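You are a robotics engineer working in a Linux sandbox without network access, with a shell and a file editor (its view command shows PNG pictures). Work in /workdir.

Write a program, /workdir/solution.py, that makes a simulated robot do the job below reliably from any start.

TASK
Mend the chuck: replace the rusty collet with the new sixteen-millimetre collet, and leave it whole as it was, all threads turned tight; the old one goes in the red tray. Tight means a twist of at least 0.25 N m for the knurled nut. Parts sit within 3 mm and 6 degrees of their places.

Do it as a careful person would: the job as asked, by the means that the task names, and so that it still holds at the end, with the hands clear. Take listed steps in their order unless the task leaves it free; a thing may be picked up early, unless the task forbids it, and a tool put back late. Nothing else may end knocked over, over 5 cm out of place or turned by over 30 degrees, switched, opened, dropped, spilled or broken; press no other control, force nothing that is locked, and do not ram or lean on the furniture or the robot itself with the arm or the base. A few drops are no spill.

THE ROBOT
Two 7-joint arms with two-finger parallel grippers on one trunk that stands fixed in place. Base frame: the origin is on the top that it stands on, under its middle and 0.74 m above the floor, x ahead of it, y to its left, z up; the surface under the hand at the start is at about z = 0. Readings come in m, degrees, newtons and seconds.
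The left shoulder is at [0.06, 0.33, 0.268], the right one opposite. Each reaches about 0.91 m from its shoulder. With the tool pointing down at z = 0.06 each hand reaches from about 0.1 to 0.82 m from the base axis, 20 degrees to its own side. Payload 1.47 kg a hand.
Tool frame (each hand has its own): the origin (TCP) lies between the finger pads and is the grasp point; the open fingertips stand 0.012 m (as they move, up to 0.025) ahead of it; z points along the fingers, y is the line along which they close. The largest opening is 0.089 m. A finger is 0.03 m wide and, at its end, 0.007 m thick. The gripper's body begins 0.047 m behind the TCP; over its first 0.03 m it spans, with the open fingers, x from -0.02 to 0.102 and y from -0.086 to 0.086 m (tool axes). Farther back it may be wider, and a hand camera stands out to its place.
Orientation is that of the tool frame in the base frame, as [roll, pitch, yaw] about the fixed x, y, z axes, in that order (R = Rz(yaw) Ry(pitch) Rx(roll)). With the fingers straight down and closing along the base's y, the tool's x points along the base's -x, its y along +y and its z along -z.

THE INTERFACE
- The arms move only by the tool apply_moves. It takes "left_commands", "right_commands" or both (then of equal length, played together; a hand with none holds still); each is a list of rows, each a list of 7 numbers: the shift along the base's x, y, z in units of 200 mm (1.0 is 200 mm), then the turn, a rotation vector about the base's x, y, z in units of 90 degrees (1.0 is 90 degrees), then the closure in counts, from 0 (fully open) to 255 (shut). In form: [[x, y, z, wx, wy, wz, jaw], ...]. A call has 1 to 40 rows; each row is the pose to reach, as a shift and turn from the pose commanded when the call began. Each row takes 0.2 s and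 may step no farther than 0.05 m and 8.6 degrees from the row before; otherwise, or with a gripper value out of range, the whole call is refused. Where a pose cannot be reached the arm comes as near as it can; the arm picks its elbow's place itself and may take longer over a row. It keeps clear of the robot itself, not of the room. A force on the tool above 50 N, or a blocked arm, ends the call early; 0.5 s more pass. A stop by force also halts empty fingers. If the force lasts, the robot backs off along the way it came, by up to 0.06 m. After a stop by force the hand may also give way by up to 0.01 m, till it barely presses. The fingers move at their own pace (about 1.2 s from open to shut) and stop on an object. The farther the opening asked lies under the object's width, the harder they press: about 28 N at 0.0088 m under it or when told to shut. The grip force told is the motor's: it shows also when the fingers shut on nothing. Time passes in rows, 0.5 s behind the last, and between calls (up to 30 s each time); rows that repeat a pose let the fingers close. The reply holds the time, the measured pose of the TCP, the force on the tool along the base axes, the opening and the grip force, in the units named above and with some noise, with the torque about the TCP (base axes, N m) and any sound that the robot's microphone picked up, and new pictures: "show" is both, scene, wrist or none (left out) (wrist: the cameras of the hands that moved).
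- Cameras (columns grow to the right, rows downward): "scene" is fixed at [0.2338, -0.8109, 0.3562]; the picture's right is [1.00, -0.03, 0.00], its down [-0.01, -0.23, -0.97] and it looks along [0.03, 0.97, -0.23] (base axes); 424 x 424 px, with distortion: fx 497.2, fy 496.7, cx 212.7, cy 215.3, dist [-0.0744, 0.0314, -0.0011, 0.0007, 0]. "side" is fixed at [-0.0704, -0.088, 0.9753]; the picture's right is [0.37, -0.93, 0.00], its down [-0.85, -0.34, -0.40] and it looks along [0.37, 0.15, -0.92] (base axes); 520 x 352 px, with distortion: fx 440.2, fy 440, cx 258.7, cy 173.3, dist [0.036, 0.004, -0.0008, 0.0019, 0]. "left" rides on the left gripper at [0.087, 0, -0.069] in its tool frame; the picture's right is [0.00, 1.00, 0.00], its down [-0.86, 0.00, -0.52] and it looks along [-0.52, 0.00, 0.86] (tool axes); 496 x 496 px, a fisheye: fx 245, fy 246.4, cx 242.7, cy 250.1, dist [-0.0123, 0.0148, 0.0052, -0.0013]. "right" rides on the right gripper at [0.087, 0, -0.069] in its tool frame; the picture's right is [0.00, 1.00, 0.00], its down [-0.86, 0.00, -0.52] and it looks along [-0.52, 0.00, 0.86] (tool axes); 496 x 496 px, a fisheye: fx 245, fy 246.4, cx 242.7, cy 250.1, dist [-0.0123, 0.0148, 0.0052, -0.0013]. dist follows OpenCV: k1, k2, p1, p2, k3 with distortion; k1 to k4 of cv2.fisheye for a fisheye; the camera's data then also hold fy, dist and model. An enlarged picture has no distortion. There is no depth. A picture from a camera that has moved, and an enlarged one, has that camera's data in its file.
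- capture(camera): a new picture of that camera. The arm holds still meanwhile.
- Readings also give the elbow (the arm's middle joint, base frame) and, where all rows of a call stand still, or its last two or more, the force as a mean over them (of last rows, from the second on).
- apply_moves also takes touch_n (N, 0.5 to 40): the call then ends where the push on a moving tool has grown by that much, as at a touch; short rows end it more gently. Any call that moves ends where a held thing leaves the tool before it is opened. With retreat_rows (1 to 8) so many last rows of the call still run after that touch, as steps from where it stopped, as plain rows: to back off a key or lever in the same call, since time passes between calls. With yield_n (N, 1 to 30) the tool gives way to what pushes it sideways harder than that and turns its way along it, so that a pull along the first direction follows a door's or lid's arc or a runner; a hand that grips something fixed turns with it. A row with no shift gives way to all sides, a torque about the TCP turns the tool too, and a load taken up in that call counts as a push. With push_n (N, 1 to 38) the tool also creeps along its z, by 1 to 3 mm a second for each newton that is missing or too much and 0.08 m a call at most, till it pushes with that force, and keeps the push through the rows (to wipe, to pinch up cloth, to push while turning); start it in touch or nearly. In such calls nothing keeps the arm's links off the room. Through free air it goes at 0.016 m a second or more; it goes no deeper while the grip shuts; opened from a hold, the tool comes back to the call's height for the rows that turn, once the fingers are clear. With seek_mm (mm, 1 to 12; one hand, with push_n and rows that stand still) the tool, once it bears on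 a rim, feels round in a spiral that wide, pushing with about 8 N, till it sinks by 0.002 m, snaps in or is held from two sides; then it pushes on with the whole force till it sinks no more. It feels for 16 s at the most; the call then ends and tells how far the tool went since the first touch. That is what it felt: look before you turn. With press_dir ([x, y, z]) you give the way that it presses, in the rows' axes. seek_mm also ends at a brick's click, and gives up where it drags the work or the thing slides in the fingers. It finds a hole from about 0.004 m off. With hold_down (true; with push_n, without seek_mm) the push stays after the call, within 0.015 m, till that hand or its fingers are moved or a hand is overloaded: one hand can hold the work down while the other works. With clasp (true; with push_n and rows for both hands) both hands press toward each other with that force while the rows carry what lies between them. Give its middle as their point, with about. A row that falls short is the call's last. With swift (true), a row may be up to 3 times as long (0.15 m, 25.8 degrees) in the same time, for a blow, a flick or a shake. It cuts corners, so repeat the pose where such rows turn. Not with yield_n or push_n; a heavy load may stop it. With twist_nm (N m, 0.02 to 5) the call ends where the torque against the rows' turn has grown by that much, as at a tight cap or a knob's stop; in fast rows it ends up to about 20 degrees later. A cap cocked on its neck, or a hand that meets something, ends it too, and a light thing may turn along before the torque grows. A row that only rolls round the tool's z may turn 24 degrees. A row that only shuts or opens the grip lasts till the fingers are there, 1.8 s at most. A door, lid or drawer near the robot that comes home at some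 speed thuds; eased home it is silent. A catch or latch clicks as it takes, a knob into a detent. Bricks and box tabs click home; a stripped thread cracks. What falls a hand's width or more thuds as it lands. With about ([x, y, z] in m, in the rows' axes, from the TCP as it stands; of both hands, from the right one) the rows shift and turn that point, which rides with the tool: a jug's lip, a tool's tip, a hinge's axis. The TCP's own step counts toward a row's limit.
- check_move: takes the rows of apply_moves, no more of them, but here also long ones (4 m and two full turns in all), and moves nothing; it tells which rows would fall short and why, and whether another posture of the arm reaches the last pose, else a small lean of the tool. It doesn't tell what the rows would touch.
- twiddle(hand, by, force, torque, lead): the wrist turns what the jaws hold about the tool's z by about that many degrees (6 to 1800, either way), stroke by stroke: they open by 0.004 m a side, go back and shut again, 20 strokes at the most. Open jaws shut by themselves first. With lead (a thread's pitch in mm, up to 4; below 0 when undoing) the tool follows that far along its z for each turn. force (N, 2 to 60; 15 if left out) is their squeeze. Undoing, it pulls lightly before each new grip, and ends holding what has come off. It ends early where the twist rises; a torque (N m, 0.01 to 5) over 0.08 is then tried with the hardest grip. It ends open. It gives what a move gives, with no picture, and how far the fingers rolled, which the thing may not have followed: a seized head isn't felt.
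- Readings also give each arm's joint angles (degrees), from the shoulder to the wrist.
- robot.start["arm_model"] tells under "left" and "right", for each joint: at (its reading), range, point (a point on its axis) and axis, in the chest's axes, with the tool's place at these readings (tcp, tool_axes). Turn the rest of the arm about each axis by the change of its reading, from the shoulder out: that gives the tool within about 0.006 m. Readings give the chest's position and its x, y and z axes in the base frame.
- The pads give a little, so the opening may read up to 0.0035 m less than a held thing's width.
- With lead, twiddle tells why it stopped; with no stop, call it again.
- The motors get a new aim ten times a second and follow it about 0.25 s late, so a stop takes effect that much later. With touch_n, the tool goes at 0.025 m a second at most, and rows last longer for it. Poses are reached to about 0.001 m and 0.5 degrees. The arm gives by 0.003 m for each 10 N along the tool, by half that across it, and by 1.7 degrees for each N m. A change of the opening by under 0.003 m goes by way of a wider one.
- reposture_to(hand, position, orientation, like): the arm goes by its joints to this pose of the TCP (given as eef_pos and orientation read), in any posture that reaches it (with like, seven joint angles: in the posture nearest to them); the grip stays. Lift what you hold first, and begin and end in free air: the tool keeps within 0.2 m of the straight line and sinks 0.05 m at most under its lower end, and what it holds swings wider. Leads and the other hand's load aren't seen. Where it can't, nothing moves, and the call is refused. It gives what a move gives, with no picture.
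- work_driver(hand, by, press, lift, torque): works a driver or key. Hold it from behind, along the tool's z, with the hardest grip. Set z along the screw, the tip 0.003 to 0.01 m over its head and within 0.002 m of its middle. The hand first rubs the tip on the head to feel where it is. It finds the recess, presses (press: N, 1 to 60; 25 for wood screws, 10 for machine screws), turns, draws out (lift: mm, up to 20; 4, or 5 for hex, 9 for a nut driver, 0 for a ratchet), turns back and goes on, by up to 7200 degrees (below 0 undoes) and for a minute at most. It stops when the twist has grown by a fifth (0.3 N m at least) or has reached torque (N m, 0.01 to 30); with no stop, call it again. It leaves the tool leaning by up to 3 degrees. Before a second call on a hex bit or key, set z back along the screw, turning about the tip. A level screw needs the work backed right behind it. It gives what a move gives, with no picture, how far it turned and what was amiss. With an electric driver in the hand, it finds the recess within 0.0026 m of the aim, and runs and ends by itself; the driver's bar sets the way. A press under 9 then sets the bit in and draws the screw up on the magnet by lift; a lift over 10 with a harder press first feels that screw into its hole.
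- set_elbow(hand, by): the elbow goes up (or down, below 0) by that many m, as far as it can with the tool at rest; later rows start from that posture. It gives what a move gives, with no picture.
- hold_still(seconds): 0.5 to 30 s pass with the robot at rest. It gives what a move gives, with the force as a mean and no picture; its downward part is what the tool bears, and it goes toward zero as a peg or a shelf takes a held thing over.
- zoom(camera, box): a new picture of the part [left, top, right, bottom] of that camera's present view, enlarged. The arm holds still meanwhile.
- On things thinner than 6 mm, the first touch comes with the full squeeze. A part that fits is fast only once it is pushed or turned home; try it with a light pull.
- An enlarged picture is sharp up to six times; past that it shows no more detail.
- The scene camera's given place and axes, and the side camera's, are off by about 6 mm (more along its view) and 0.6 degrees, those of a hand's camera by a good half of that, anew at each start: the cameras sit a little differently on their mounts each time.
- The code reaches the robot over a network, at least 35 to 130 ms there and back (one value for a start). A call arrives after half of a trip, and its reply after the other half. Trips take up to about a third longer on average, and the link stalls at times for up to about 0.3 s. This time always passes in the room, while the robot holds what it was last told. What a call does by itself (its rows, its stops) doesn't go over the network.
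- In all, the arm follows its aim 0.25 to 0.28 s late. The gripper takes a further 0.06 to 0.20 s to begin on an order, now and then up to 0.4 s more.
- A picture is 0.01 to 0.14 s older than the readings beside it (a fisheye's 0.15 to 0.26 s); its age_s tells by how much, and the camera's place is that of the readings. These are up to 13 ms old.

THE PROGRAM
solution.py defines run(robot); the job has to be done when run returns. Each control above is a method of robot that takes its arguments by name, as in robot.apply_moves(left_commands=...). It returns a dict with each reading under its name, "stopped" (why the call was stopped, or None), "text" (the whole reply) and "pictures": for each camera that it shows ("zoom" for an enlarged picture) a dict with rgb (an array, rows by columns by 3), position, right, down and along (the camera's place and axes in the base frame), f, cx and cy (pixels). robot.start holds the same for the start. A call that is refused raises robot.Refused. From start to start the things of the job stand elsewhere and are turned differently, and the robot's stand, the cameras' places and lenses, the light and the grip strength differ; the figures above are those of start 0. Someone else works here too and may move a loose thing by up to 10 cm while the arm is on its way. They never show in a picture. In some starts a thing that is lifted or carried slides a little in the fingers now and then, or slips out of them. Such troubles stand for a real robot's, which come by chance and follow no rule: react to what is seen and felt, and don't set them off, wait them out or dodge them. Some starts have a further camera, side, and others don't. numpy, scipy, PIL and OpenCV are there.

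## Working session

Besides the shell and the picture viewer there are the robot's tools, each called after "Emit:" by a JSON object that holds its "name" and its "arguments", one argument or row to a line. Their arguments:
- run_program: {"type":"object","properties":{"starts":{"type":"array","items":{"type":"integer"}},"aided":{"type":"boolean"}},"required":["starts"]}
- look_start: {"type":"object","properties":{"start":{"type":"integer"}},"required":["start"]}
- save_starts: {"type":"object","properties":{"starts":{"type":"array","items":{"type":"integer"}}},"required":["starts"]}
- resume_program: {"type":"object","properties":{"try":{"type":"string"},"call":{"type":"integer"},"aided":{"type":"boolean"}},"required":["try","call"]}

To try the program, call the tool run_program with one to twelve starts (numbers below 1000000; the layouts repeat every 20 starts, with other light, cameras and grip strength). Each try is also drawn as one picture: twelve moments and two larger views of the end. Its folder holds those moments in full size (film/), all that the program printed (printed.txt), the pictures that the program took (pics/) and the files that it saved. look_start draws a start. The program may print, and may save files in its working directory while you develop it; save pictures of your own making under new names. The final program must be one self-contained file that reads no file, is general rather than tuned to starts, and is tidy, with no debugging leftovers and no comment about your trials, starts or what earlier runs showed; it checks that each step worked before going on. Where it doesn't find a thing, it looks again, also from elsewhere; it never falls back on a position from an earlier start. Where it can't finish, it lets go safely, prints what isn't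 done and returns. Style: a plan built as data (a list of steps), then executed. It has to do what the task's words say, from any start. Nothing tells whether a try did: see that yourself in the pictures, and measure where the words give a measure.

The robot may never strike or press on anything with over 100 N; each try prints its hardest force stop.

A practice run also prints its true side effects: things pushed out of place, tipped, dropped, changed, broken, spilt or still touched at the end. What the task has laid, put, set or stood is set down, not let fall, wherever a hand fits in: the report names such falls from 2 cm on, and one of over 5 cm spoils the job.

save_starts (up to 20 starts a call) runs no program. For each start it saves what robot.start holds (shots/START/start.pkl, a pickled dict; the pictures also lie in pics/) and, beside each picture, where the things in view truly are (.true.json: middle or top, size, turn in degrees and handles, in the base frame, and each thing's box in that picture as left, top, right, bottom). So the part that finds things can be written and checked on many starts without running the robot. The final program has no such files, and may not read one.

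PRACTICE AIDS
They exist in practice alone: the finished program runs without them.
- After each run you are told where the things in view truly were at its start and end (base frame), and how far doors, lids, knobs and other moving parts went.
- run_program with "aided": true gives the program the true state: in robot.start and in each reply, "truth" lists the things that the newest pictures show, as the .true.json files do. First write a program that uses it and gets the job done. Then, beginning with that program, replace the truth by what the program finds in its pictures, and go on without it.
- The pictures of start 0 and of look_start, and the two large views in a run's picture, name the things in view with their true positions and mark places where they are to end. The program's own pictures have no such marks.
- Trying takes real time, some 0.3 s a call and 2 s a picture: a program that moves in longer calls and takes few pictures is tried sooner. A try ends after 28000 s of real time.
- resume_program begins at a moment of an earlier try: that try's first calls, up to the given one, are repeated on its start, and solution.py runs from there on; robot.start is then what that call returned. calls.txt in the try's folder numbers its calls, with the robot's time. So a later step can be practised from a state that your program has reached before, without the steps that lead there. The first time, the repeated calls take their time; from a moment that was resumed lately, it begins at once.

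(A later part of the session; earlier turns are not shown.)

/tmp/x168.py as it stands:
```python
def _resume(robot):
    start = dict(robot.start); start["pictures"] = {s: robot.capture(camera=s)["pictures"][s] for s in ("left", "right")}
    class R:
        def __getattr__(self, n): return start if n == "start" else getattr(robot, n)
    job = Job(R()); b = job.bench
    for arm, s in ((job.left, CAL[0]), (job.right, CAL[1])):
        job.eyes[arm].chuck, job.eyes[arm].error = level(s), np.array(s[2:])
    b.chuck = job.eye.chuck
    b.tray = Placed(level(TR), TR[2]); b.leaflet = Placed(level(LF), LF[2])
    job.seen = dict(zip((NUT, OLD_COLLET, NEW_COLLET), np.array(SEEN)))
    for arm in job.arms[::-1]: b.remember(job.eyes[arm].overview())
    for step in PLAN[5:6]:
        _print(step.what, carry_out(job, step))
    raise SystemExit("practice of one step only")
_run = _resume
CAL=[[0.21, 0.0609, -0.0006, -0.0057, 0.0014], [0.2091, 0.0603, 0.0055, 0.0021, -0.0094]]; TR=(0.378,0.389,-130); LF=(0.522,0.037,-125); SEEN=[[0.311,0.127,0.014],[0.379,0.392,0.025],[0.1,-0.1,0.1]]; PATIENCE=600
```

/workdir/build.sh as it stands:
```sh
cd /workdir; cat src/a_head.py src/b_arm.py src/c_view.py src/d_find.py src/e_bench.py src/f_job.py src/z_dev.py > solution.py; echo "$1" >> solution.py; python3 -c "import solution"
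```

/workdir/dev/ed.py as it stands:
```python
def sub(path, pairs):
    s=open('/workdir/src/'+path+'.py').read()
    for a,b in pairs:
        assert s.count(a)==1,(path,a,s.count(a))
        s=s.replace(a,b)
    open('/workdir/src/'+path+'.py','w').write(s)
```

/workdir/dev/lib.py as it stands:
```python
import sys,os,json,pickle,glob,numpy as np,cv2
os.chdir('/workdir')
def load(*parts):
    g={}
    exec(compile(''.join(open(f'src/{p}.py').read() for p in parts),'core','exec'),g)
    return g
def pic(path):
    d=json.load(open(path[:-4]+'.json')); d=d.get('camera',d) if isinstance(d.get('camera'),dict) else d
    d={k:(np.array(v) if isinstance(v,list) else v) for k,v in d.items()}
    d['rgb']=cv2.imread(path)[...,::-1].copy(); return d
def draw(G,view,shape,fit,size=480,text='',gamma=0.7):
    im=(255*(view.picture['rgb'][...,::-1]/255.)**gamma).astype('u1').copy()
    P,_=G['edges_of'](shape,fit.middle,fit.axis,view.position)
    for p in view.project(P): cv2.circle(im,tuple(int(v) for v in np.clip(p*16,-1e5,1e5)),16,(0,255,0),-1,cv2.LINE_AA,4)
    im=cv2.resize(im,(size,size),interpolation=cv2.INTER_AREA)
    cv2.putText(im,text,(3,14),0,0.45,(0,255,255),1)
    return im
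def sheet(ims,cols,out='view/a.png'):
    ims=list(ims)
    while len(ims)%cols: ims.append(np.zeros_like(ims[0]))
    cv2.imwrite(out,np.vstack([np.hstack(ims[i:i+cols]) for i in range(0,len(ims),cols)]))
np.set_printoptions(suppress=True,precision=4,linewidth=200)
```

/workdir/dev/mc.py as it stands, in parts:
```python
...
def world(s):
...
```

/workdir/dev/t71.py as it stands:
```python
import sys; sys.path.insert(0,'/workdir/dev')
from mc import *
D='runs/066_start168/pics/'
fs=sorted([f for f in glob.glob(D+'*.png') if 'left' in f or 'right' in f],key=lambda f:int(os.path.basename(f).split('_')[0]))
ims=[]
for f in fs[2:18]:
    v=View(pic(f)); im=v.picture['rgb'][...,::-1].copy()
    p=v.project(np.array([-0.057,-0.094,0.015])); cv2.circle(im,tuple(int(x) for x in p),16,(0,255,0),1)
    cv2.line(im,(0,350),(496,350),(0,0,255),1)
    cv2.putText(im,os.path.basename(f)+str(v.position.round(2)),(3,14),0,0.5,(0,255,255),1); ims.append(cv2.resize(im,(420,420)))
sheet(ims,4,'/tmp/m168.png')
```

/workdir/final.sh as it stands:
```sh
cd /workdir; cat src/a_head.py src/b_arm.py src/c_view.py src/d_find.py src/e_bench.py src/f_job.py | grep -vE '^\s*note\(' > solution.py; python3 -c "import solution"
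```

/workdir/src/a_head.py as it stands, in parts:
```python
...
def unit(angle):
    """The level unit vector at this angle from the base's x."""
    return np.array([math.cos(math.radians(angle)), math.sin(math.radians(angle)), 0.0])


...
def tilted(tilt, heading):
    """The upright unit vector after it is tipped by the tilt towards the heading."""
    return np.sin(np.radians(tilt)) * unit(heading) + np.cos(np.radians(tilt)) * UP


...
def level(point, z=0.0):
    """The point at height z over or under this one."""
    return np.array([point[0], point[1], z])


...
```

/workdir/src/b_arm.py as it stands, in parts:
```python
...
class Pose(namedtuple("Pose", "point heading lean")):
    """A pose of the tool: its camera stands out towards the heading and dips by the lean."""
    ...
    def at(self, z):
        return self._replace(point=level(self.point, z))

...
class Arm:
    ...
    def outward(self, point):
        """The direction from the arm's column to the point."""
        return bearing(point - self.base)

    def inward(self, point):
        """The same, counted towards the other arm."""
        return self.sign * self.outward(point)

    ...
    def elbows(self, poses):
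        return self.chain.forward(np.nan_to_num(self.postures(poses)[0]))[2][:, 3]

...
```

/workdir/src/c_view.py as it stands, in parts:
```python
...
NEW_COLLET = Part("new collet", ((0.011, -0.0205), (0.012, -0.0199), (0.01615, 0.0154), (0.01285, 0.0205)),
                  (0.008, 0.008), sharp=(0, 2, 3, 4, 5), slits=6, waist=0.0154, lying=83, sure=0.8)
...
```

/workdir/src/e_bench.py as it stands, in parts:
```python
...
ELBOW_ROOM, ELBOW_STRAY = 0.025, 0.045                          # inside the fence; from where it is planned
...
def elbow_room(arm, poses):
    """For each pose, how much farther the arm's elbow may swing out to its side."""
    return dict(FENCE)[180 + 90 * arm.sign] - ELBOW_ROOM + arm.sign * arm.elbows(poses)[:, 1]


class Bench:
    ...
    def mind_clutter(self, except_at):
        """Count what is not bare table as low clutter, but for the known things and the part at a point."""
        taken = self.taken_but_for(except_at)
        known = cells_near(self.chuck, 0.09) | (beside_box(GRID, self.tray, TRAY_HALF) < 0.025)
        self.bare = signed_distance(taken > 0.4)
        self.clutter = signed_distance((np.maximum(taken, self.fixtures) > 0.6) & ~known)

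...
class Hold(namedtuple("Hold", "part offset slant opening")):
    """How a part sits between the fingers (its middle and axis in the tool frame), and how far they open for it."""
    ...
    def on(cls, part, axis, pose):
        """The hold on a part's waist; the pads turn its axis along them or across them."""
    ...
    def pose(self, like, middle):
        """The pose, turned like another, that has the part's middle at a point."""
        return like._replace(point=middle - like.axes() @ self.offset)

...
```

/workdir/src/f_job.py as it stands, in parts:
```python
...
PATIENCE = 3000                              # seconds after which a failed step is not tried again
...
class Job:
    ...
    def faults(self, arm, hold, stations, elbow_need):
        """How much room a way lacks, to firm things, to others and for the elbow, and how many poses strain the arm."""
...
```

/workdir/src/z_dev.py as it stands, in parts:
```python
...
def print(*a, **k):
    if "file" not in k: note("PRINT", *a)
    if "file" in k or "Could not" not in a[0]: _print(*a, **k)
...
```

```bash
cd /workdir && awk '$1>240 && $1<335' runs/070_start168/joints.txt | cut -c1-140; ls runs/070_start168/film; grep -h "would meet" runs/0[3-6]*/notes.txt | cut -c1-170 | head; grep -l "would meet" runs/*/notes.txt
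```

```text
241.4 l apply [0.248 0.06  0.419] [180.  -0. -55.] [ 33 -27  15 110   7  96  -8] [-0.02  0.37  0.55]
246.5 l set_e [0.249 0.06  0.419] [180.  -0. -55.] [ 33 -27  15 110   7  96  -8] [-0.02  0.37  0.55]
249.2 l apply [0.383 0.273 0.42 ] [-180.    0.  -10.] [ 14 -26  -2 110  -1  96   2] [-0.02  0.35  0.55]
254.1 r apply [ 0.137 -0.059  0.38 ] [-180.    0.  150.] [ 75 -37   0 124   0  92 -75] [ 0.03 -0.46  0.53]
259.0 r apply [-0.054 -0.107  0.073] [ 180.   -0. -116.] [ 109  -28   10  172    8   36 -133] [ 0.08 -0.42  0.55]
260.5 r apply [-0.064 -0.106  0.077] [-180.   -0. -121.] [ 109  -27   12  170    9   37 -126] [ 0.08 -0.42  0.55]
263.5 r apply [-0.064 -0.107  0.034] [-180.   -0. -121.] [ 109  -16   13  172    9   24 -126] [ 0.06 -0.36  0.56]
264.7 r apply [-0.065 -0.106  0.032] [-180.   -0. -121.] [ 109  -15   13  172    9   23 -125] [ 0.06 -0.36  0.56]
265.7 r apply [-0.064 -0.106  0.032] [ 180.    0. -122.] [ 108  -15   13  172    9   23 -125] [ 0.06 -0.36  0.56]
267.2 r apply [-0.064 -0.106  0.033] [ 180.    0. -122.] [ 109  -15   13  172    9   23 -125] [ 0.06 -0.36  0.56]
268.6 r apply [-0.064 -0.106  0.043] [ 180.    0. -122.] [ 109  -18   13  172    9   26 -126] [ 0.07 -0.38  0.56]
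270.9 r apply [-0.064 -0.106  0.071] [ 180.    0. -122.] [ 109  -26   12  171    9   35 -126] [ 0.08 -0.41  0.55]
273.4 r apply [-0.01  -0.083  0.116] [-180.    0. -161.] [  95  -35   13  167    9   48 -100] [ 0.06 -0.46  0.54]
274.9 r apply [-0.01  -0.083  0.122] [-180.    0. -161.] [  95  -36   13  167    9   49 -100] [ 0.06 -0.46  0.54]
277.1 r apply [-0.011 -0.084  0.135] [-180.    0. -161.] [  95  -38   12  165    9   53 -100] [ 0.06 -0.47  0.53]
278.1 r set_e [-0.011 -0.084  0.135] [-180.    0. -161.] [  95  -38   12  165    9   53 -100] [ 0.06 -0.47  0.53]
279.4 r apply [-0.011 -0.084  0.135] [-180.    0. -161.] [  95  -38   12  165    9   53 -100] [ 0.06 -0.47  0.53]
286.5 r apply [-0.011 -0.084  0.033] [ 180.    0. -161.] [  63  -22   54  170   38   28 -119] [-0.01 -0.38  0.55]
287.6 r apply [-0.011 -0.084  0.033] [ 180.    0. -161.] [  63  -22   54  170   38   28 -119] [-0.01 -0.38  0.55]
288.4 r apply [-0.011 -0.084  0.033] [ 180.    0. -161.] [  63  -22   54  170   38   28 -119] [-0.01 -0.38  0.55]
289.7 r apply [-0.011 -0.084  0.033] [ 180.    0. -161.] [  63  -22   54  170   38   28 -119] [-0.01 -0.38  0.55]
291.1 r apply [-0.01  -0.084  0.078] [ 180.    0. -161.] [  68  -36   46  169   37   44 -120] [-0.03 -0.45  0.53]
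292.6 r set_e [-0.01  -0.085  0.078] [ 180.    0. -161.] [ 97 -28  11 170   9  37 -99] [ 0.06 -0.42  0.55]
294.0 r apply [-0.01  -0.086  0.094] [-180.    0. -160.] [ 97 -31  12 169   8  42 -99] [ 0.06 -0.44  0.55]
294.9 r apply [-0.01  -0.086  0.094] [-180.    0. -160.] [ 97 -31  12 169   8  42 -99] [ 0.06 -0.44  0.55]
296.6 r apply [-0.01  -0.094  0.132] [-179.    1. -159.] [ 98 -40  10 167   6  54 -99] [ 0.07 -0.48  0.53]
301.5 r apply [ 0.226 -0.068  0.383] [179.  -1.  87.] [ 55 -32   2 121   0  90 -30] [-0.01 -0.42  0.54]
304.3 r apply [ 0.344 -0.168  0.418] [180.   0.  30.] [ 36 -26  -4 110  -2  96   2] [-0.01 -0.38  0.56]
310.4 r apply [ 0.385 -0.275  0.422] [-180.   -0.   10.] [ 29 -27 -13 110  -6  96   6] [-0.01 -0.38  0.55]
315.3 l apply [ 0.022 -0.093  0.093] [180.  21. -42.] [ 50  17  40 124   6  57  45] [0.11 0.21 0.54]
316.4 l apply [ 0.023 -0.094  0.074] [180.  21. -42.] [ 50  20  39 124   4  54  45] [0.12 0.2  0.53]
317.8 l apply [ 0.023 -0.094  0.074] [180.  21. -42.] [ 50  20  39 124   4  55  45] [0.12 0.2  0.53]
320.8 l apply [ 0.016 -0.087  0.03 ] [180.  21. -42.] [ 54  25  36 126   2  48  46] [0.13 0.18 0.52]
321.9 l apply [ 0.017 -0.088  0.03 ] [180.  21. -43.] [ 54  25  36 126   1  48  45] [0.13 0.18 0.52]
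322.9 l apply [ 0.018 -0.087  0.029] [-180.   21.  -42.] [ 54  25  35 126   2  48  46] [0.13 0.18 0.52]
324.9 l apply [ 0.018 -0.087  0.029] [-180.   21.  -42.] [ 54  25  35 126   2  48  46] [0.13 0.18 0.52]
326.1 l apply [ 0.018 -0.087  0.029] [-180.   21.  -42.] [ 54  25  35 126   2  48  46] [0.13 0.18 0.52]
327.6 l apply [ 0.024 -0.092  0.073] [180.  21. -42.] [ 52  19  37 124   4  55  44] [0.12 0.2  0.53]
328.9 l set_e [ 0.024 -0.093  0.072] [180.  21. -42.] [ 79  16  10 124  15  56  36] [0.08 0.2  0.53]
333.8 l apply [0.384 0.276 0.419] [-180.    0.  -10.] [ 45 -29 -24 110 -11  97  12] [0.   0.42 0.55]
334.9 l apply [0.385 0.272 0.421] [-180.    0.  -10.] [ 45 -28 -23 109 -11  98  13] [0.01 0.42 0.55]
00_0s.png
01_30s.png
02_66s.png
03_88s.png
04_116s.png
05_147s.png
06_199s.png
07_247s.png
08_310s.png
09_384s.png
10_505s.png
11_609s.png
318.5 l TEXT ['left hand out of reach, approached as far as the arm can: row 4 (row 4: the arm would meet the other arm; short by 0.012 m and 2.0 degrees)']
319.6 l TEXT ['left hand out of reach, approached as far as the arm can: row 2 (row 2: the arm would meet the other arm; short by 0.035 m and 5.0 degrees)']
320.6 l TEXT ['left hand out of reach, approached as far as the arm can: row 2 (row 2: the arm would meet the other arm; short by 0.032 m and 4.0 degrees)']
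321.7 l TEXT ['left hand out of reach, approached as far as the arm can: row 2 (row 2: the arm would meet the other arm; short by 0.036 m and 5.0 degrees)']
322.7 l TEXT ['left hand out of reach, approached as far as the arm can: row 2 (row 2: the arm would meet the other arm; short by 0.04 m and 5.0 degrees)']
302.8 r TEXT ["right hand out of reach, approached as far as the arm can: row 2 (row 2: the arm would meet the robot's body; short by 0.006 m and 0.0 degrees)"]
303.6 r TEXT ["right hand out of reach, approached as far as the arm can: row 1 (row 1: the arm would meet the robot's body; short by 0.023 m and 0.0 degrees)"]
304.4 r TEXT ["right hand out of reach, approached as far as the arm can: row 1 (row 1: the arm would meet the robot's body; short by 0.003 m and 0.0 degrees)"]
305.4 r TEXT ["right hand out of reach, approached as far as the arm can: row 1 (row 1: the arm would meet the robot's body; short by 0.004 m and 0.0 degrees)"]
306.2 r TEXT ["right hand out of reach, approached as far as the arm can: row 1 (row 1: the arm would meet the robot's body; short by 0.024 m and 0.0 degrees)"]
runs/015_start8/notes.txt
runs/027_start11/notes.txt
runs/027_start7/notes.txt
runs/028_start8/notes.txt
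runs/036_start55/notes.txt
runs/062_start148/notes.txt
runs/064_start148/notes.txt
runs/070_start168/notes.txt
```

```bash
cd /workdir && for d in runs/0{4[5-9],5?,6?}_start*; do if grep -q "is mended" $d/printed.txt; then echo $(tail -1 $d/calls.txt | awk '{print $2}') $(cat $d/printed.txt $d/notes.txt 2>/dev/null| grep -c -E "no longer where|no hand gets|nowhere") $d; fi; done | sort -rn | head -8
python3 - <<'E'
import sys; sys.path.insert(0,'dev')
from ed import sub
sub('f_job',[
('''            ways += [(first, last), (first, first._replace(lean=0), last._replace(lean=0), last)]
''','''            ways += [(first, last), (first, first._replace(lean=0), last._replace(lean=0), last)]
            ways += [(first, arm.beside_mast(end), last) for end in (first, last) if arm.inward(end.point) > 95]
''')])
sub('b_arm',[
('''    def postures(self, poses):
''','''    def beside_mast(self, pose):
        """This pose swung round the column and drawn in, so that the hand passes the robot's mast."""
        point = level(self.base + PAST_MAST * unit(90 * self.sign), pose.point[2])
        return Pose(point, pose.heading + self.outward(point) - self.outward(pose.point), pose.lean)

    def postures(self, poses):
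'''),
('''HAND_BALLS = np''','''PAST_MAST = 0.228                # the reach at which a hand passes between its column and the robot's mast
HAND_BALLS = np''')])
E
cat > dev/t77.py <<'E'
import sys; sys.path.insert(0,'/workdir/dev')
from mc import *
G2=load('a_head','b_arm','c_view','d_find','e_bench','f_job')
arms,b,T=world(8); b.mind_clutter(b.chuck)
class J: bench=b
arm=arms[0]; start=Pose(np.array([-0.064,-0.106,0.071]),-122,0); hold=Hold.on(NEW_COLLET,tilted(83,-122),start)
goal=Pose(np.array([0.28,-0.2,0.07]),-45,0)
need=min(1.7*ELBOW_STRAY,*elbow_room(arm,[start,goal]))
for h in G2['TRAVEL_HEIGHTS']:
    f,l=start.at(h),goal.at(h)
    print(h,*[np.round(G2['Job'].faults(J,arm,hold,st,need),4) for st in ((f,l),(f,arm.beside_mast(f),l))],arm.postures([arm.beside_mast(f)])[0].round(),arm.elbows([arm.beside_mast(f)]).round(3))
E
python3 dev/t77.py
```

```text
643.1 2 runs/066_start167
548.5 0 runs/058_start141
541.1 0 runs/064_start159
529.7 0 runs/064_start136
491.5 0 runs/064_start153
487.9 0 runs/047_start119
471.2 0 runs/050_start111
445.3 0 runs/051_start132
0.115 [0.0358 0.0271 0.     0.    ] [0.     0.0141 0.04   5.    ] [[  90.  -43.   -0.  172.   -0.   51. -119.]] [[ 0.06  -0.493  0.517]]
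0.15 [0.0358 0.0271 0.03   0.    ] [ 0.      0.0141  0.06   28.    ] [[  90.  -48.   -0.  168.   -0.   60. -119.]] [[ 0.06  -0.513  0.503]]
0.18 [ 0.0358  0.0271  0.04   38.    ] [ 0.      0.0141  0.07   41.    ] [[  90.  -50.   -0.  164.   -0.   66. -119.]] [[ 0.06  -0.522  0.495]]
0.22 [ 0.0358  0.0271  0.05   38.    ] [ 0.      0.0141  0.08   41.    ] [[  90.  -52.   -0.  158.   -0.   73. -119.]] [[ 0.06  -0.528  0.49 ]]
0.28 [ 0.0358  0.0271  0.05   38.    ] [ 0.      0.0141  0.08   41.    ] [[  90.  -52.   -0.  149.   -0.   83. -119.]] [[ 0.06  -0.527  0.491]]
0.35 [ 0.0358  0.0271  0.04   38.    ] [ 0.      0.0141  0.07   41.    ] [[  90.  -49.   -0.  136.   -0.   93. -119.]] [[ 0.06  -0.516  0.501]]
```

```bash
cd /workdir; cmp solution.py old/final_066.py && echo "fallback in place"; diff -r old/src_066 src | grep '^[<>]' | cut -c1-140; ls runs | tail -3
```

```text
fallback in place
> PAST_MAST = 0.228                # the reach at which a hand passes between its column and the robot's mast
> 
>     def beside_mast(self, pose):
>         """This pose swung round the column and drawn in, so that the hand passes the robot's mast."""
>         point = level(self.base + PAST_MAST * unit(90 * self.sign), pose.point[2])
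>         return Pose(point, pose.heading + self.outward(point) - self.outward(pose.point), pose.lean)
<     """The fit of a part that shows near a point and may lean on something."""
<     axes = [tilted(tilt, heading) for tilt in (30, 55, 125, 150) for heading in range(0, 360, 30)]
<     guesses = [Place(view.in_line(point, floor + extent(part, -axis[2])), axis) for axis in axes]
<     starts = fit_part(view, part, guesses, reach), fit_freely(view, part, resting_fit)
>     """The fit of a part that shows near a point and may lean on something or lie over a raised floor's edge."""
>     def search(foot, tilts, step, pivots):
>         axes = [tilted(tilt, heading) for tilt in tilts for heading in range(0, 360, step)]
>         guesses = [Place(view.in_line(point, foot + extent(part, -axis[2])), axis) for axis in axes]
>         return fit_part(view, part, guesses, reach, LEVEL, pivots)
> 
>     starts = [search(floor, (30, 55, 125, 150), 30, NO_TURN), fit_freely(view, part, resting_fit)]
>     starts += [search(0.0, [part.lying + tip], 15, UP[None]) for tip in (-16, 20) if floor and part.slits]
< GRID = np.dstack(np.mgrid[-0.1:0.76:CELL, -0.7:0.7:CELL, 0:1])       # a point for each cell of a plan
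> GRID = np.dstack(np.mgrid[-0.16:0.76:CELL, -0.7:0.7:CELL, 0:1])      # a point for each cell of a plan
<     around = ring_mean(plan_of(views, "taken", z, unseen=0.5), 2 * radius, 3.2 * radius)
<     clearness = ring_mean(plan_of(views, quality, z), 0.0, radius) * (1 - 0.8 * around)
<     return peaks(ON_TABLE * clearness / (1 + (np.linalg.norm(GRID - level(near), axis=-1) / 0.4) ** 2), 0.15)
>     bare = ring_mean(1 - plan_of(views, "taken", z, unseen=0.5), 2 * radius, 3.2 * radius)
>     clearness = ring_mean(plan_of(views, quality, z), 0.0, radius) * (0.2 + 0.8 * bare)
>     on_table = ON_TABLE | (bare > 0.75)          # it may go on behind the robot
>     return peaks(on_table * clearness / (1 + (np.linalg.norm(GRID - level(near), axis=-1) / 0.4) ** 2), 0.15)
< MAST_POSTS = (((0.0, 0.0), 0.045, 0.1), ((0.05, 0.0), 0.035, 0.11), ((-0.01, 0.0), 0.03, 1.0))
> MAST_POSTS = (((0.0, 0.0), 0.045, 0.1), ((0.05, 0.0), 0.035, 0.11),
>               *(((x, 0.0), 0.03, 1.0) for x in (-0.01, -0.045, -0.08)))
< ELBOW_FENCE = 0.455                                             # along y
> ELBOW_ROOM, ELBOW_STRAY = 0.025, 0.045                          # inside the fence; from where it is planned
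> def elbow_room(arm, poses):
>     """For each pose, how much farther the arm's elbow may swing out to its side."""
>     return dict(FENCE)[180 + 90 * arm.sign] - ELBOW_ROOM + arm.sign * arm.elbows(poses)[:, 1]
> 
> 
<             elbows = arm.elbows([pose.at(0.16) for pose in backed])
<             stances = compress(stances, arm.reaches(poses) & arm.reaches(backed) & (elbows[:, 1] < ELBOW_FENCE))
>             rooms = elbow_room(arm, [pose.at(0.16) for pose in backed])
>             stances = [stance._replace(cost=stance.cost + 0.5 * max(ELBOW_STRAY - room, 0))
>                        for stance, room in zip(stances, rooms)]
>             stances = compress(stances, arm.reaches(poses) & arm.reaches(backed) & (rooms > 0))
<     def faults(self, arm, hold, stations):
<         """How much room a way lacks, to firm things and to others, and how many poses on it strain the arm."""
>     def faults(self, arm, hold, stations, elbow_need):
>         """How much room a way lacks, to firm things, to others and for the elbow, and how many poses strain the arm."""
<         return *lacks, np.count_nonzero(~arm.reaches(way))
>         cramped = round(max(elbow_need - elbow_room(arm, way).min(), 0), 2)
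>         return *lacks, cramped, np.count_nonzero(~arm.reaches(way))
<         stations = min(ways, key=lambda stations: self.faults(arm, hold, stations))
>             ways += [(first, arm.beside_mast(end), last) for end in (first, last) if arm.inward(end.point) > 95]
>         elbow_need = min(1.7 * ELBOW_STRAY, *elbow_room(arm, [start, goal]))
>         stations = min(ways, key=lambda stations: self.faults(arm, hold, stations, elbow_need))
069_start168
070_start168
071_start167
```

```bash
cd /workdir && python3 - <<'E'
import sys; sys.path.insert(0,'dev')
from ed import sub
sub('f_job',[
("PATIENCE = 3000                              # seconds after which a failed step is not tried again",
 "PATIENCE = 700                               # seconds after which a step that keeps failing is given up"),
('''    for _ in range(step.attempts):
''','''    deadline = job.link.reply["time"] + PATIENCE
    for _ in range(step.attempts):
'''),
('''job.link.reply["time"] > PATIENCE:''','''job.link.reply["time"] > deadline:''')])
E
sh build.sh "$(sed 's/PATIENCE=600/PATIENCE=130/' /tmp/x168.py)"
```

```text
(no output)
```

Emit:
{"name": "resume_program", "arguments": {
  "try": "066_start168",
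  "call": 120,
  "aided": true
}}

```text
start 168: the program crashed; ended at 377 s after 112 calls; force stops 0; side effects: none; picture: runs/072_start168/film.png
truly, at the start (base frame, m): sixteen-millimetre collet middle [0.049, -0.209, 0.021], turned 44.0 degrees; knurled nut middle [0.209, 0.06, 0.083], turned -135.0 degrees; rusty collet middle [0.209, 0.06, 0.072], turned -135.0 degrees; red tray top [0.378, 0.389, 0.004], turned -130.0 degrees; collet leaflet middle [0.522, 0.037, 0.133], turned -125.0 degrees; scrap tray middle [0.378, 0.389, 0.016], turned -130.0 degrees; four-millimetre collet middle [0.192, -0.065, 0.029], turned -110.0 degrees
truly, at the end (base frame, m): sixteen-millimetre collet middle [0.208, 0.061, 0.072], turned 9.0 degrees; knurled nut middle [0.311, 0.127, 0.014], turned 25.0 degrees; rusty collet middle [0.379, 0.392, 0.025], turned -63.0 degrees; red tray top [0.379, 0.389, 0.004], turned -130.0 degrees; four-millimetre collet middle [0.192, -0.065, 0.029], turned -110.0 degrees; ten-millimetre collet middle [0.173, -0.116, 0.029], turned -93.0 degrees; collet block middle [0.169, -0.114, 0.01], turned -110.0 degrees; collet leaflet middle [0.522, 0.037, 0.133], turned -125.0 degrees; scrap tray middle [0.379, 0.389, 0.016], turned -130.0 degrees
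seat the new collet in the chuck True
practice of one step only
```

```bash
cd /workdir && cp old/final_066.py solution.py; d=runs/072_start168; grep -E "PRINT|STOP|move|TEXT|CRASH|in hand" $d/notes.txt | cut -c1-200; awk '$1>248 && $1<330' $d/joints.txt | cut -c1-130
```

```text
287.5 l move right [-0.0569 -0.088   0.0314] h-99 l7 [ 0.28   -0.3     0.0143] ax [0.99 0.   0.12] s 1.00 False
330.9 r in hand new collet [ 0.2832 -0.299   0.0528] ax [0.99 0.   0.12] s 1.10 err [ 0.2  1.  -0.2] tilt 83 [ 0.2787 -0.2995  0.054 ] [0.9923 0.0021 0.1236] 1.1 1.11
339.0 r move right [ 0.3123 -0.3     0.0309] h0 l28 [0.2091 0.0603 0.0715] ax [0. 0. 1.] s 1.00 True
365.0 r in hand new collet [0.2094 0.0587 0.1096] ax [ 0.01 -0.01  1.  ] s 1.33 err [ 1.4 -1.3 -0.4] tilt 2 [0.2086 0.0599 0.1121] [ 0.0064 -0.0143  0.9999] 1.33 1.21
251.2 l set_e [0.248 0.06  0.419] [-180.    0.  -55.] [ 33 -27  16 110   7  96  -8] [-0.02  0.37  0.55]
253.9 l apply [0.383 0.274 0.42 ] [180.   0. -10.] [ 14 -26  -3 110  -1  96   1] [-0.02  0.35  0.55]
256.8 r apply [ 0.224 -0.043  0.42 ] [180.  -0.  60.] [ 51 -26   7 110   3  96  -3] [ 0.   -0.39  0.55]
264.5 r apply [ 0.383 -0.274  0.42 ] [-180.    0.   10.] [ 31 -27 -14 110  -6  97   7] [-0.01 -0.39  0.55]
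266.2 l apply [0.391 0.332 0.42 ] [180.  -0.   0.] [  9 -26  -7 110  -3  96   3] [-0.02  0.34  0.55]
273.4 l apply [0.384 0.271 0.42 ] [-180.    0.  -10.] [ 13 -26  -2 110  -1  96   2] [-0.02  0.35  0.55]
274.4 r set_e [ 0.383 -0.274  0.42 ] [-180.    0.   10.] [ 31 -27 -14 110  -6  97   7] [-0.01 -0.39  0.55]
276.3 r apply [ 0.385 -0.374  0.419] [-180.   -0.   -8.] [ 22 -29 -20 110 -10  97  11] [-0.02 -0.38  0.55]
283.7 r set_e [ 0.385 -0.374  0.419] [-180.   -0.   -8.] [  4 -26  -8 110  -4  96   5] [-0.02 -0.35  0.55]
285.6 r apply [ 0.384 -0.275  0.423] [180.  -0.  10.] [ 11 -26  -1 109  -1  96   0] [-0.02 -0.35  0.56]
287.5 l apply [0.387 0.388 0.418] [-180.    0.   10.] [  7 -26 -12 110  -5  96   6] [-0.02  0.35  0.55]
299.2 l apply [0.385 0.27  0.419] [180.  -0. -10.] [ 14 -26  -3 110  -1  96   2] [-0.02  0.35  0.55]
304.2 r apply [ 0.201 -0.1    0.234] [180.   4. 148.] [ 55 -42   6 151  -1  71 -89] [-0.03 -0.46  0.52]
308.4 r apply [-0.056 -0.088  0.073] [180.   7. -99.] [ 109  -27   11  173    2   28 -143] [ 0.08 -0.42  0.55]
310.5 r apply [-0.057 -0.09   0.077] [180.   7. -98.] [ 110  -29   11  174    2   29 -144] [ 0.08 -0.42  0.55]
313.6 r apply [-0.056 -0.088  0.033] [-180.    7.  -98.] [ 105  -15   14  174   -2   15 -141] [ 0.06 -0.36  0.56]
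314.6 r apply [-0.056 -0.087  0.032] [180.   7. -98.] [ 105  -15   14  174   -3   14 -141] [ 0.05 -0.36  0.56]
316.1 r apply [-0.055 -0.087  0.032] [180.   7. -98.] [ 105  -15   14  174   -3   14 -141] [ 0.05 -0.36  0.56]
317.6 r apply [-0.055 -0.088  0.044] [180.   7. -98.] [ 107  -19   13  174   -1   19 -142] [ 0.06 -0.38  0.56]
319.8 r apply [-0.056 -0.089  0.073] [-180.    7.  -98.] [ 110  -27   11  173    1   28 -144] [ 0.08 -0.42  0.55]
324.8 r apply [ 0.174 -0.139  0.114] [180.   7. 148.] [ 56 -45  11 173   1  52 -85] [-0.05 -0.47  0.51]
329.6 r apply [ 0.273 -0.298  0.115] [-180.    7.    0.] [ -1 -39  10 168   8  58   1] [-0.08 -0.32  0.53]
```

```bash
cd /workdir && sh final.sh && cp solution.py old/final_073.py && awk 'length>120' solution.py; grep -n -E "note\(|open\(|truth|pickle" solution.py; python3 -m pyflakes solution.py 2>&1 | head; wc -l solution.py
```

```text
1466:    def chuck_is_open(self):
python3.13: No module named pyflakes
1576 solution.py
```

Emit:
{"name": "run_program", "arguments": {
  "starts": [172,173,174,175,176,177,178,179,180,181]
}}

```text
start 172: the program ran to its end; ended at 311 s after 181 calls; force stops 0; side effects: none; picture: runs/073_start172/film.png
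truly, at the start (base frame, m): sixteen-millimetre collet middle [0.319, -0.191, 0.021], turned -171.0 degrees; knurled nut middle [0.305, -0.11, 0.083], turned -90.0 degrees; rusty collet middle [0.305, -0.11, 0.072], turned -90.0 degrees; red tray top [0.166, 0.142, 0.004], turned -63.0 degrees; four-millimetre collet middle [0.387, -0.266, 0.029], turned -95.0 degrees; ten-millimetre collet middle [0.383, -0.32, 0.029], turned -78.0 degrees; collet leaflet middle [0.526, 0.012, 0.133], turned -91.0 degrees; collet block middle [0.379, -0.32, 0.01], turned -95.0 degrees; scrap tray middle [0.166, 0.142, 0.016], turned -63.0 degrees
truly, at the end (base frame, m): sixteen-millimetre collet middle [0.305, -0.11, 0.072], turned -66.0 degrees; knurled nut middle [0.305, -0.11, 0.082], turned 33.0 degrees; rusty collet middle [0.17, 0.144, 0.025], turned -56.0 degrees; red tray top [0.166, 0.142, 0.004], turned -63.0 degrees; four-millimetre collet middle [0.387, -0.266, 0.029], turned -95.0 degrees; ten-millimetre collet middle [0.383, -0.32, 0.029], turned -78.0 degrees; collet block middle [0.379, -0.32, 0.01], turned -95.0 degrees; collet leaflet middle [0.526, 0.012, 0.133], turned -91.0 degrees
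Could not unscrew the nut and set it aside: the nut has left the fingers.
The nut is turned tight with 0.45 N m.
The chuck is mended.

start 173: the program ran to its end; ended at 314 s after 188 calls; force stops 0; side effects: none; picture: runs/073_start173/film.png
truly, at the start (base frame, m): sixteen-millimetre collet middle [0.172, -0.171, 0.021], turned 168.0 degrees; knurled nut middle [0.305, -0.16, 0.083], turned -90.0 degrees; rusty collet middle [0.305, -0.16, 0.072], turned -90.0 degrees; red tray top [0.195, 0.098, 0.004], turned -113.0 degrees; collet leaflet middle [0.565, -0.079, 0.133], turned -110.0 degrees; ten-millimetre collet middle [0.322, -0.376, 0.029], turned -57.0 degrees; four-millimetre collet middle [0.307, -0.324, 0.029], turned -74.0 degrees; collet block middle [0.318, -0.377, 0.01], turned -74.0 degrees; scrap tray middle [0.195, 0.098, 0.016], turned -113.0 degrees
truly, at the end (base frame, m): sixteen-millimetre collet middle [0.305, -0.16, 0.072], turned 147.0 degrees; knurled nut middle [0.305, -0.16, 0.082], turned 13.0 degrees; rusty collet middle [0.196, 0.102, 0.025], turned -58.0 degrees; red tray top [0.195, 0.098, 0.004], turned -113.0 degrees; four-millimetre collet middle [0.307, -0.324, 0.029], turned -74.0 degrees; ten-millimetre collet middle [0.322, -0.376, 0.029], turned -57.0 degrees; collet leaflet middle [0.565, -0.079, 0.133], turned -110.0 degrees; collet block middle [0.318, -0.377, 0.01], turned -74.0 degrees
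The nut is turned tight with 0.54 N m.
The chuck is mended.

start 174: the program ran to its end; ended at 332 s after 188 calls; force stops 0; side effects: none; picture: runs/073_start174/film.png
truly, at the start (base frame, m): sixteen-millimetre collet middle [0.235, -0.031, 0.021], turned 66.0 degrees; knurled nut middle [0.279, 0.131, 0.083], turned -135.0 degrees; rusty collet middle [0.279, 0.131, 0.072], turned -135.0 degrees; red tray top [0.499, 0.505, 0.004], turned -129.0 degrees; collet leaflet middle [0.559, 0.127, 0.133], turned -126.0 degrees; scrap tray middle [0.499, 0.505, 0.016], turned -129.0 degrees; four-millimetre collet middle [0.144, 0.157, 0.029], turned -125.0 degrees; ten-millimetre collet middle [0.113, 0.113, 0.029], turned -108.0 degrees; collet block middle [0.109, 0.115, 0.01], turned -125.0 degrees
truly, at the end (base frame, m): sixteen-millimetre collet middle [0.279, 0.131, 0.072], turned 89.0 degrees; knurled nut middle [0.279, 0.131, 0.082], turned -38.0 degrees; rusty collet middle [0.504, 0.508, 0.025], turned -147.0 degrees; red tray top [0.499, 0.505, 0.004], turned -129.0 degrees; collet leaflet middle [0.559, 0.127, 0.133], turned -126.0 degrees
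The nut is turned tight with 0.61 N m.
The chuck is mended.

start 175: the program ran to its end; ended at 352 s after 203 calls; force stops 0; side effects: none; picture: runs/073_start175/film.png
truly, at the start (base frame, m): sixteen-millimetre collet middle [0.289, -0.083, 0.021], turned -13.0 degrees; knurled nut middle [0.305, 0.04, 0.083], turned -90.0 degrees; rusty collet middle [0.305, 0.04, 0.072], turned -90.0 degrees; red tray top [0.388, 0.39, 0.004], turned -84.0 degrees; collet leaflet middle [0.588, 0.063, 0.133], turned -79.0 degrees; ten-millimetre collet middle [0.194, -0.142, 0.029], turned -47.0 degrees; four-millimetre collet middle [0.17, -0.093, 0.029], turned -64.0 degrees; scrap tray middle [0.388, 0.39, 0.016], turned -84.0 degrees; collet block middle [0.19, -0.144, 0.01], turned -64.0 degrees
truly, at the end (base frame, m): sixteen-millimetre collet middle [0.304, 0.04, 0.072], turned 86.0 degrees; knurled nut middle [0.305, 0.04, 0.082], turned 26.0 degrees; rusty collet middle [0.384, 0.393, 0.025], turned -33.0 degrees; red tray top [0.388, 0.39, 0.004], turned -84.0 degrees; ten-millimetre collet middle [0.194, -0.142, 0.029], turned -47.0 degrees; four-millimetre collet middle [0.17, -0.093, 0.029], turned -64.0 degrees; scrap tray middle [0.388, 0.39, 0.016], turned -84.0 degrees; collet block middle [0.19, -0.144, 0.01], turned -64.0 degrees; collet leaflet middle [0.588, 0.063, 0.133], turned -79.0 degrees
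Could not seat the new collet in the chuck: the left arm was stopped: stopped in row 2 (left hand): the held thing left the tool; the commanded pose is now the measured one.
The nut is turned tight with 0.39 N m.
The chuck is mended.

start 176: the program ran to its end; ended at 325 s after 180 calls; force stops 0; side effects: none; picture: runs/073_start176/film.png
truly, at the start (base frame, m): sixteen-millimetre collet middle [0.242, -0.286, 0.021], turned -70.0 degrees; knurled nut middle [0.205, -0.01, 0.083], turned -90.0 degrees; rusty collet middle [0.205, -0.01, 0.072], turned -90.0 degrees; red tray top [0.256, 0.332, 0.004], turned -101.0 degrees; collet leaflet middle [0.449, 0.229, 0.133], turned -91.0 degrees; four-millimetre collet middle [0.177, -0.158, 0.029], turned -90.0 degrees; ten-millimetre collet middle [0.178, -0.212, 0.029], turned -73.0 degrees; collet block middle [0.174, -0.212, 0.01], turned -90.0 degrees; scrap tray middle [0.256, 0.332, 0.016], turned -101.0 degrees
truly, at the end (base frame, m): sixteen-millimetre collet middle [0.205, -0.01, 0.072], turned 10.0 degrees; knurled nut middle [0.205, -0.01, 0.082], turned 30.0 degrees; rusty collet middle [0.245, 0.32, 0.025], turned -127.0 degrees; red tray top [0.256, 0.332, 0.004], turned -101.0 degrees; collet leaflet middle [0.449, 0.229, 0.133], turned -91.0 degrees; four-millimetre collet middle [0.177, -0.158, 0.029], turned -90.0 degrees; ten-millimetre collet middle [0.178, -0.212, 0.029], turned -73.0 degrees; scrap tray middle [0.256, 0.332, 0.016], turned -101.0 degrees; collet block middle [0.174, -0.212, 0.01], turned -90.0 degrees
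The nut is turned tight with 0.34 N m.
The chuck is mended.

start 177: the program ran to its end; ended at 321 s after 188 calls; force stops 0; side effects: none; picture: runs/073_start177/film.png
truly, at the start (base frame, m): sixteen-millimetre collet middle [0.204, -0.44, 0.021], turned -83.0 degrees; knurled nut middle [0.205, -0.11, 0.083], turned -90.0 degrees; rusty collet middle [0.205, -0.11, 0.072], turned -90.0 degrees; red tray top [0.276, 0.225, 0.004], turned -106.0 degrees; collet leaflet middle [0.502, -0.05, 0.133], turned -86.0 degrees; four-millimetre collet middle [0.188, -0.235, 0.029], turned -88.0 degrees
truly, at the end (base frame, m): sixteen-millimetre collet middle [0.205, -0.11, 0.072], turned 12.0 degrees; knurled nut middle [0.205, -0.11, 0.082], turned 22.0 degrees; rusty collet middle [0.274, 0.227, 0.025], turned -78.0 degrees; red tray top [0.276, 0.225, 0.004], turned -106.0 degrees; collet leaflet middle [0.502, -0.05, 0.133], turned -86.0 degrees; scrap tray middle [0.276, 0.225, 0.016], turned -106.0 degrees; four-millimetre collet middle [0.188, -0.235, 0.029], turned -88.0 degrees; ten-millimetre collet middle [0.19, -0.289, 0.029], turned -71.0 degrees
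The nut is turned tight with 0.34 N m.
The chuck is mended.

start 178: the program ran to its end; ended at 932 s after 755 calls; force stops 0; side effects: none; picture: runs/073_start178/film.png
truly, at the start (base frame, m): sixteen-millimetre collet middle [0.278, -0.264, 0.021], turned -75.0 degrees; knurled nut middle [0.305, -0.11, 0.083], turned -90.0 degrees; rusty collet middle [0.305, -0.11, 0.072], turned -90.0 degrees; red tray top [0.321, 0.164, 0.004], turned -89.0 degrees; collet leaflet middle [0.608, 0.036, 0.133], turned -103.0 degrees; scrap tray middle [0.321, 0.164, 0.016], turned -89.0 degrees; ten-millimetre collet middle [0.195, -0.32, 0.029], turned -59.0 degrees; four-millimetre collet middle [0.182, -0.268, 0.029], turned -76.0 degrees; collet block middle [0.191, -0.321, 0.01], turned -76.0 degrees
truly, at the end (base frame, m): sixteen-millimetre collet middle [0.305, -0.11, 0.072], turned -50.0 degrees; knurled nut middle [0.743, -0.574, 0.025], turned 92.0 degrees; rusty collet middle [0.322, 0.169, 0.025], turned -70.0 degrees; red tray top [0.321, 0.164, 0.004], turned -89.0 degrees; ten-millimetre collet middle [0.195, -0.32, 0.029], turned -59.0 degrees; scrap tray middle [0.321, 0.164, 0.016], turned -89.0 degrees; collet block middle [0.191, -0.321, 0.01], turned -76.0 degrees
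Could not unscrew the nut and set it aside: the right arm was stopped: stopped in row 14 (right hand): the held thing left the tool; the commanded pose is now the measured one.
Could not put the nut on its thread: the nut is no longer where it was.
Could not put the nut on its thread: the nut is no longer where it was.
Could not put the nut on its thread: the nut is no longer where it was.
Could not put the nut on its thread: no hand gets at the nut.
Could not put the nut on its thread: the nut is no longer where it was.
Could not put the nut on its thread: the nut is no longer where it was.
Could not put the nut on its thread: the nut is no longer where it was.
Could not put the nut on its thread: the nut is no longer where it was.
Could not put the nut on its thread: the nut is no longer where it was.
Could not put the nut on its thread: the nut is no longer where it was.
Could not put the nut on its thread: the nut is no longer where it was.
Could not put the nut on its thread: the nut is no longer where it was.
Could not put the nut on its thread: the nut is no longer where it was.
Could not put the nut on its thread: the nut is no longer where it was.
Not done: put the nut on its thread; turn the nut tight; take the hands clear.

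start 179: the program ran to its end; ended at 352 s after 195 calls; force stops 0; side effects: none; picture: runs/073_start179/film.png
truly, at the start (base frame, m): sixteen-millimetre collet middle [0.048, -0.211, 0.021], turned -17.0 degrees; knurled nut middle [0.205, -0.01, 0.083], turned -90.0 degrees; rusty collet middle [0.205, -0.01, 0.072], turned -90.0 degrees; red tray top [0.323, 0.347, 0.004], turned -100.0 degrees; collet leaflet middle [0.499, 0.024, 0.133], turned -76.0 degrees; four-millimetre collet middle [0.273, -0.179, 0.029], turned -76.0 degrees; ten-millimetre collet middle [0.286, -0.232, 0.029], turned -59.0 degrees; collet block middle [0.282, -0.233, 0.01], turned -76.0 degrees; scrap tray middle [0.323, 0.347, 0.016], turned -100.0 degrees
truly, at the end (base frame, m): sixteen-millimetre collet middle [0.205, -0.01, 0.072], turned -21.0 degrees; knurled nut middle [0.205, -0.01, 0.082], turned 28.0 degrees; rusty collet middle [0.326, 0.346, 0.025], turned -19.0 degrees; red tray top [0.323, 0.347, 0.004], turned -100.0 degrees; four-millimetre collet middle [0.273, -0.179, 0.029], turned -76.0 degrees; collet leaflet middle [0.499, 0.024, 0.133], turned -76.0 degrees; ten-millimetre collet middle [0.286, -0.232, 0.029], turned -59.0 degrees; scrap tray middle [0.323, 0.347, 0.016], turned -100.0 degrees; collet block middle [0.282, -0.233, 0.01], turned -76.0 degrees
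Could not seat the new collet in the chuck: the fingers closed to 0.000 m, not on the new collet.
The nut is turned tight with 0.52 N m.
The chuck is mended.

start 180: the program ran to its end; ended at 308 s after 173 calls; force stops 0; side effects: none; picture: runs/073_start180/film.png
truly, at the start (base frame, m): sixteen-millimetre collet middle [0.418, -0.244, 0.021], turned -34.0 degrees; knurled nut middle [0.305, -0.11, 0.083], turned -90.0 degrees; rusty collet middle [0.305, -0.11, 0.072], turned -90.0 degrees; red tray top [0.184, 0.197, 0.004], turned -114.0 degrees; collet leaflet middle [0.536, 0.068, 0.133], turned -106.0 degrees; four-millimetre collet middle [0.29, -0.263, 0.029], turned -115.0 degrees; ten-millimetre collet middle [0.267, -0.312, 0.029], turned -98.0 degrees; collet block middle [0.263, -0.31, 0.01], turned -115.0 degrees; scrap tray middle [0.184, 0.197, 0.016], turned -114.0 degrees
truly, at the end (base frame, m): sixteen-millimetre collet middle [0.306, -0.109, 0.072], turned -3.0 degrees; knurled nut middle [0.305, -0.11, 0.082], turned 32.0 degrees; rusty collet middle [0.184, 0.201, 0.025], turned -148.0 degrees; red tray top [0.184, 0.197, 0.004], turned -114.0 degrees; four-millimetre collet middle [0.29, -0.263, 0.029], turned -115.0 degrees; collet leaflet middle [0.536, 0.068, 0.133], turned -106.0 degrees; ten-millimetre collet middle [0.267, -0.312, 0.029], turned -98.0 degrees; collet block middle [0.263, -0.31, 0.01], turned -115.0 degrees
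The nut is turned tight with 0.59 N m.
The chuck is mended.

start 181: the program ran to its end; ended at 328 s after 186 calls; force stops 0; side effects: none; picture: runs/073_start181/film.png
truly, at the start (base frame, m): sixteen-millimetre collet middle [0.202, -0.197, 0.021], turned 70.0 degrees; knurled nut middle [0.305, -0.16, 0.083], turned -90.0 degrees; rusty collet middle [0.305, -0.16, 0.072], turned -90.0 degrees; red tray top [0.357, 0.235, 0.004], turned -121.0 degrees; collet leaflet middle [0.527, -0.179, 0.133], turned -97.0 degrees; four-millimetre collet middle [0.223, -0.298, 0.029], turned -106.0 degrees; ten-millimetre collet middle [0.208, -0.35, 0.029], turned -89.0 degrees; collet block middle [0.204, -0.348, 0.01], turned -106.0 degrees; scrap tray middle [0.357, 0.235, 0.016], turned -121.0 degrees
truly, at the end (base frame, m): sixteen-millimetre collet middle [0.306, -0.16, 0.072], turned 49.0 degrees; knurled nut middle [0.305, -0.16, 0.082], turned 24.0 degrees; rusty collet middle [0.351, 0.228, 0.025], turned -41.0 degrees; red tray top [0.357, 0.235, 0.004], turned -121.0 degrees; collet leaflet middle [0.527, -0.179, 0.133], turned -97.0 degrees; scrap tray middle [0.357, 0.235, 0.016], turned -121.0 degrees; four-millimetre collet middle [0.223, -0.298, 0.029], turned -106.0 degrees; ten-millimetre collet middle [0.208, -0.35, 0.029], turned -89.0 degrees
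Could not put the nut on its thread: the nut is no longer where it was.
The nut is turned tight with 0.61 N m.
The chuck is mended.
```

```bash
cd /workdir && sed -e 's/066_start168/073_start178/; s/\[-0.057,-0.094,0.015\]/[0.743,-0.574,0.025]/; s/fs\[2:18\]/[f for f in fs if "right" in f][1:10]/; s/(420,420)/(496,496)/; s/sheet(ims,4/sheet(ims,3/' dev/t71.py > dev/t78.py && python3 dev/t78.py
```

```text
(no output)
```

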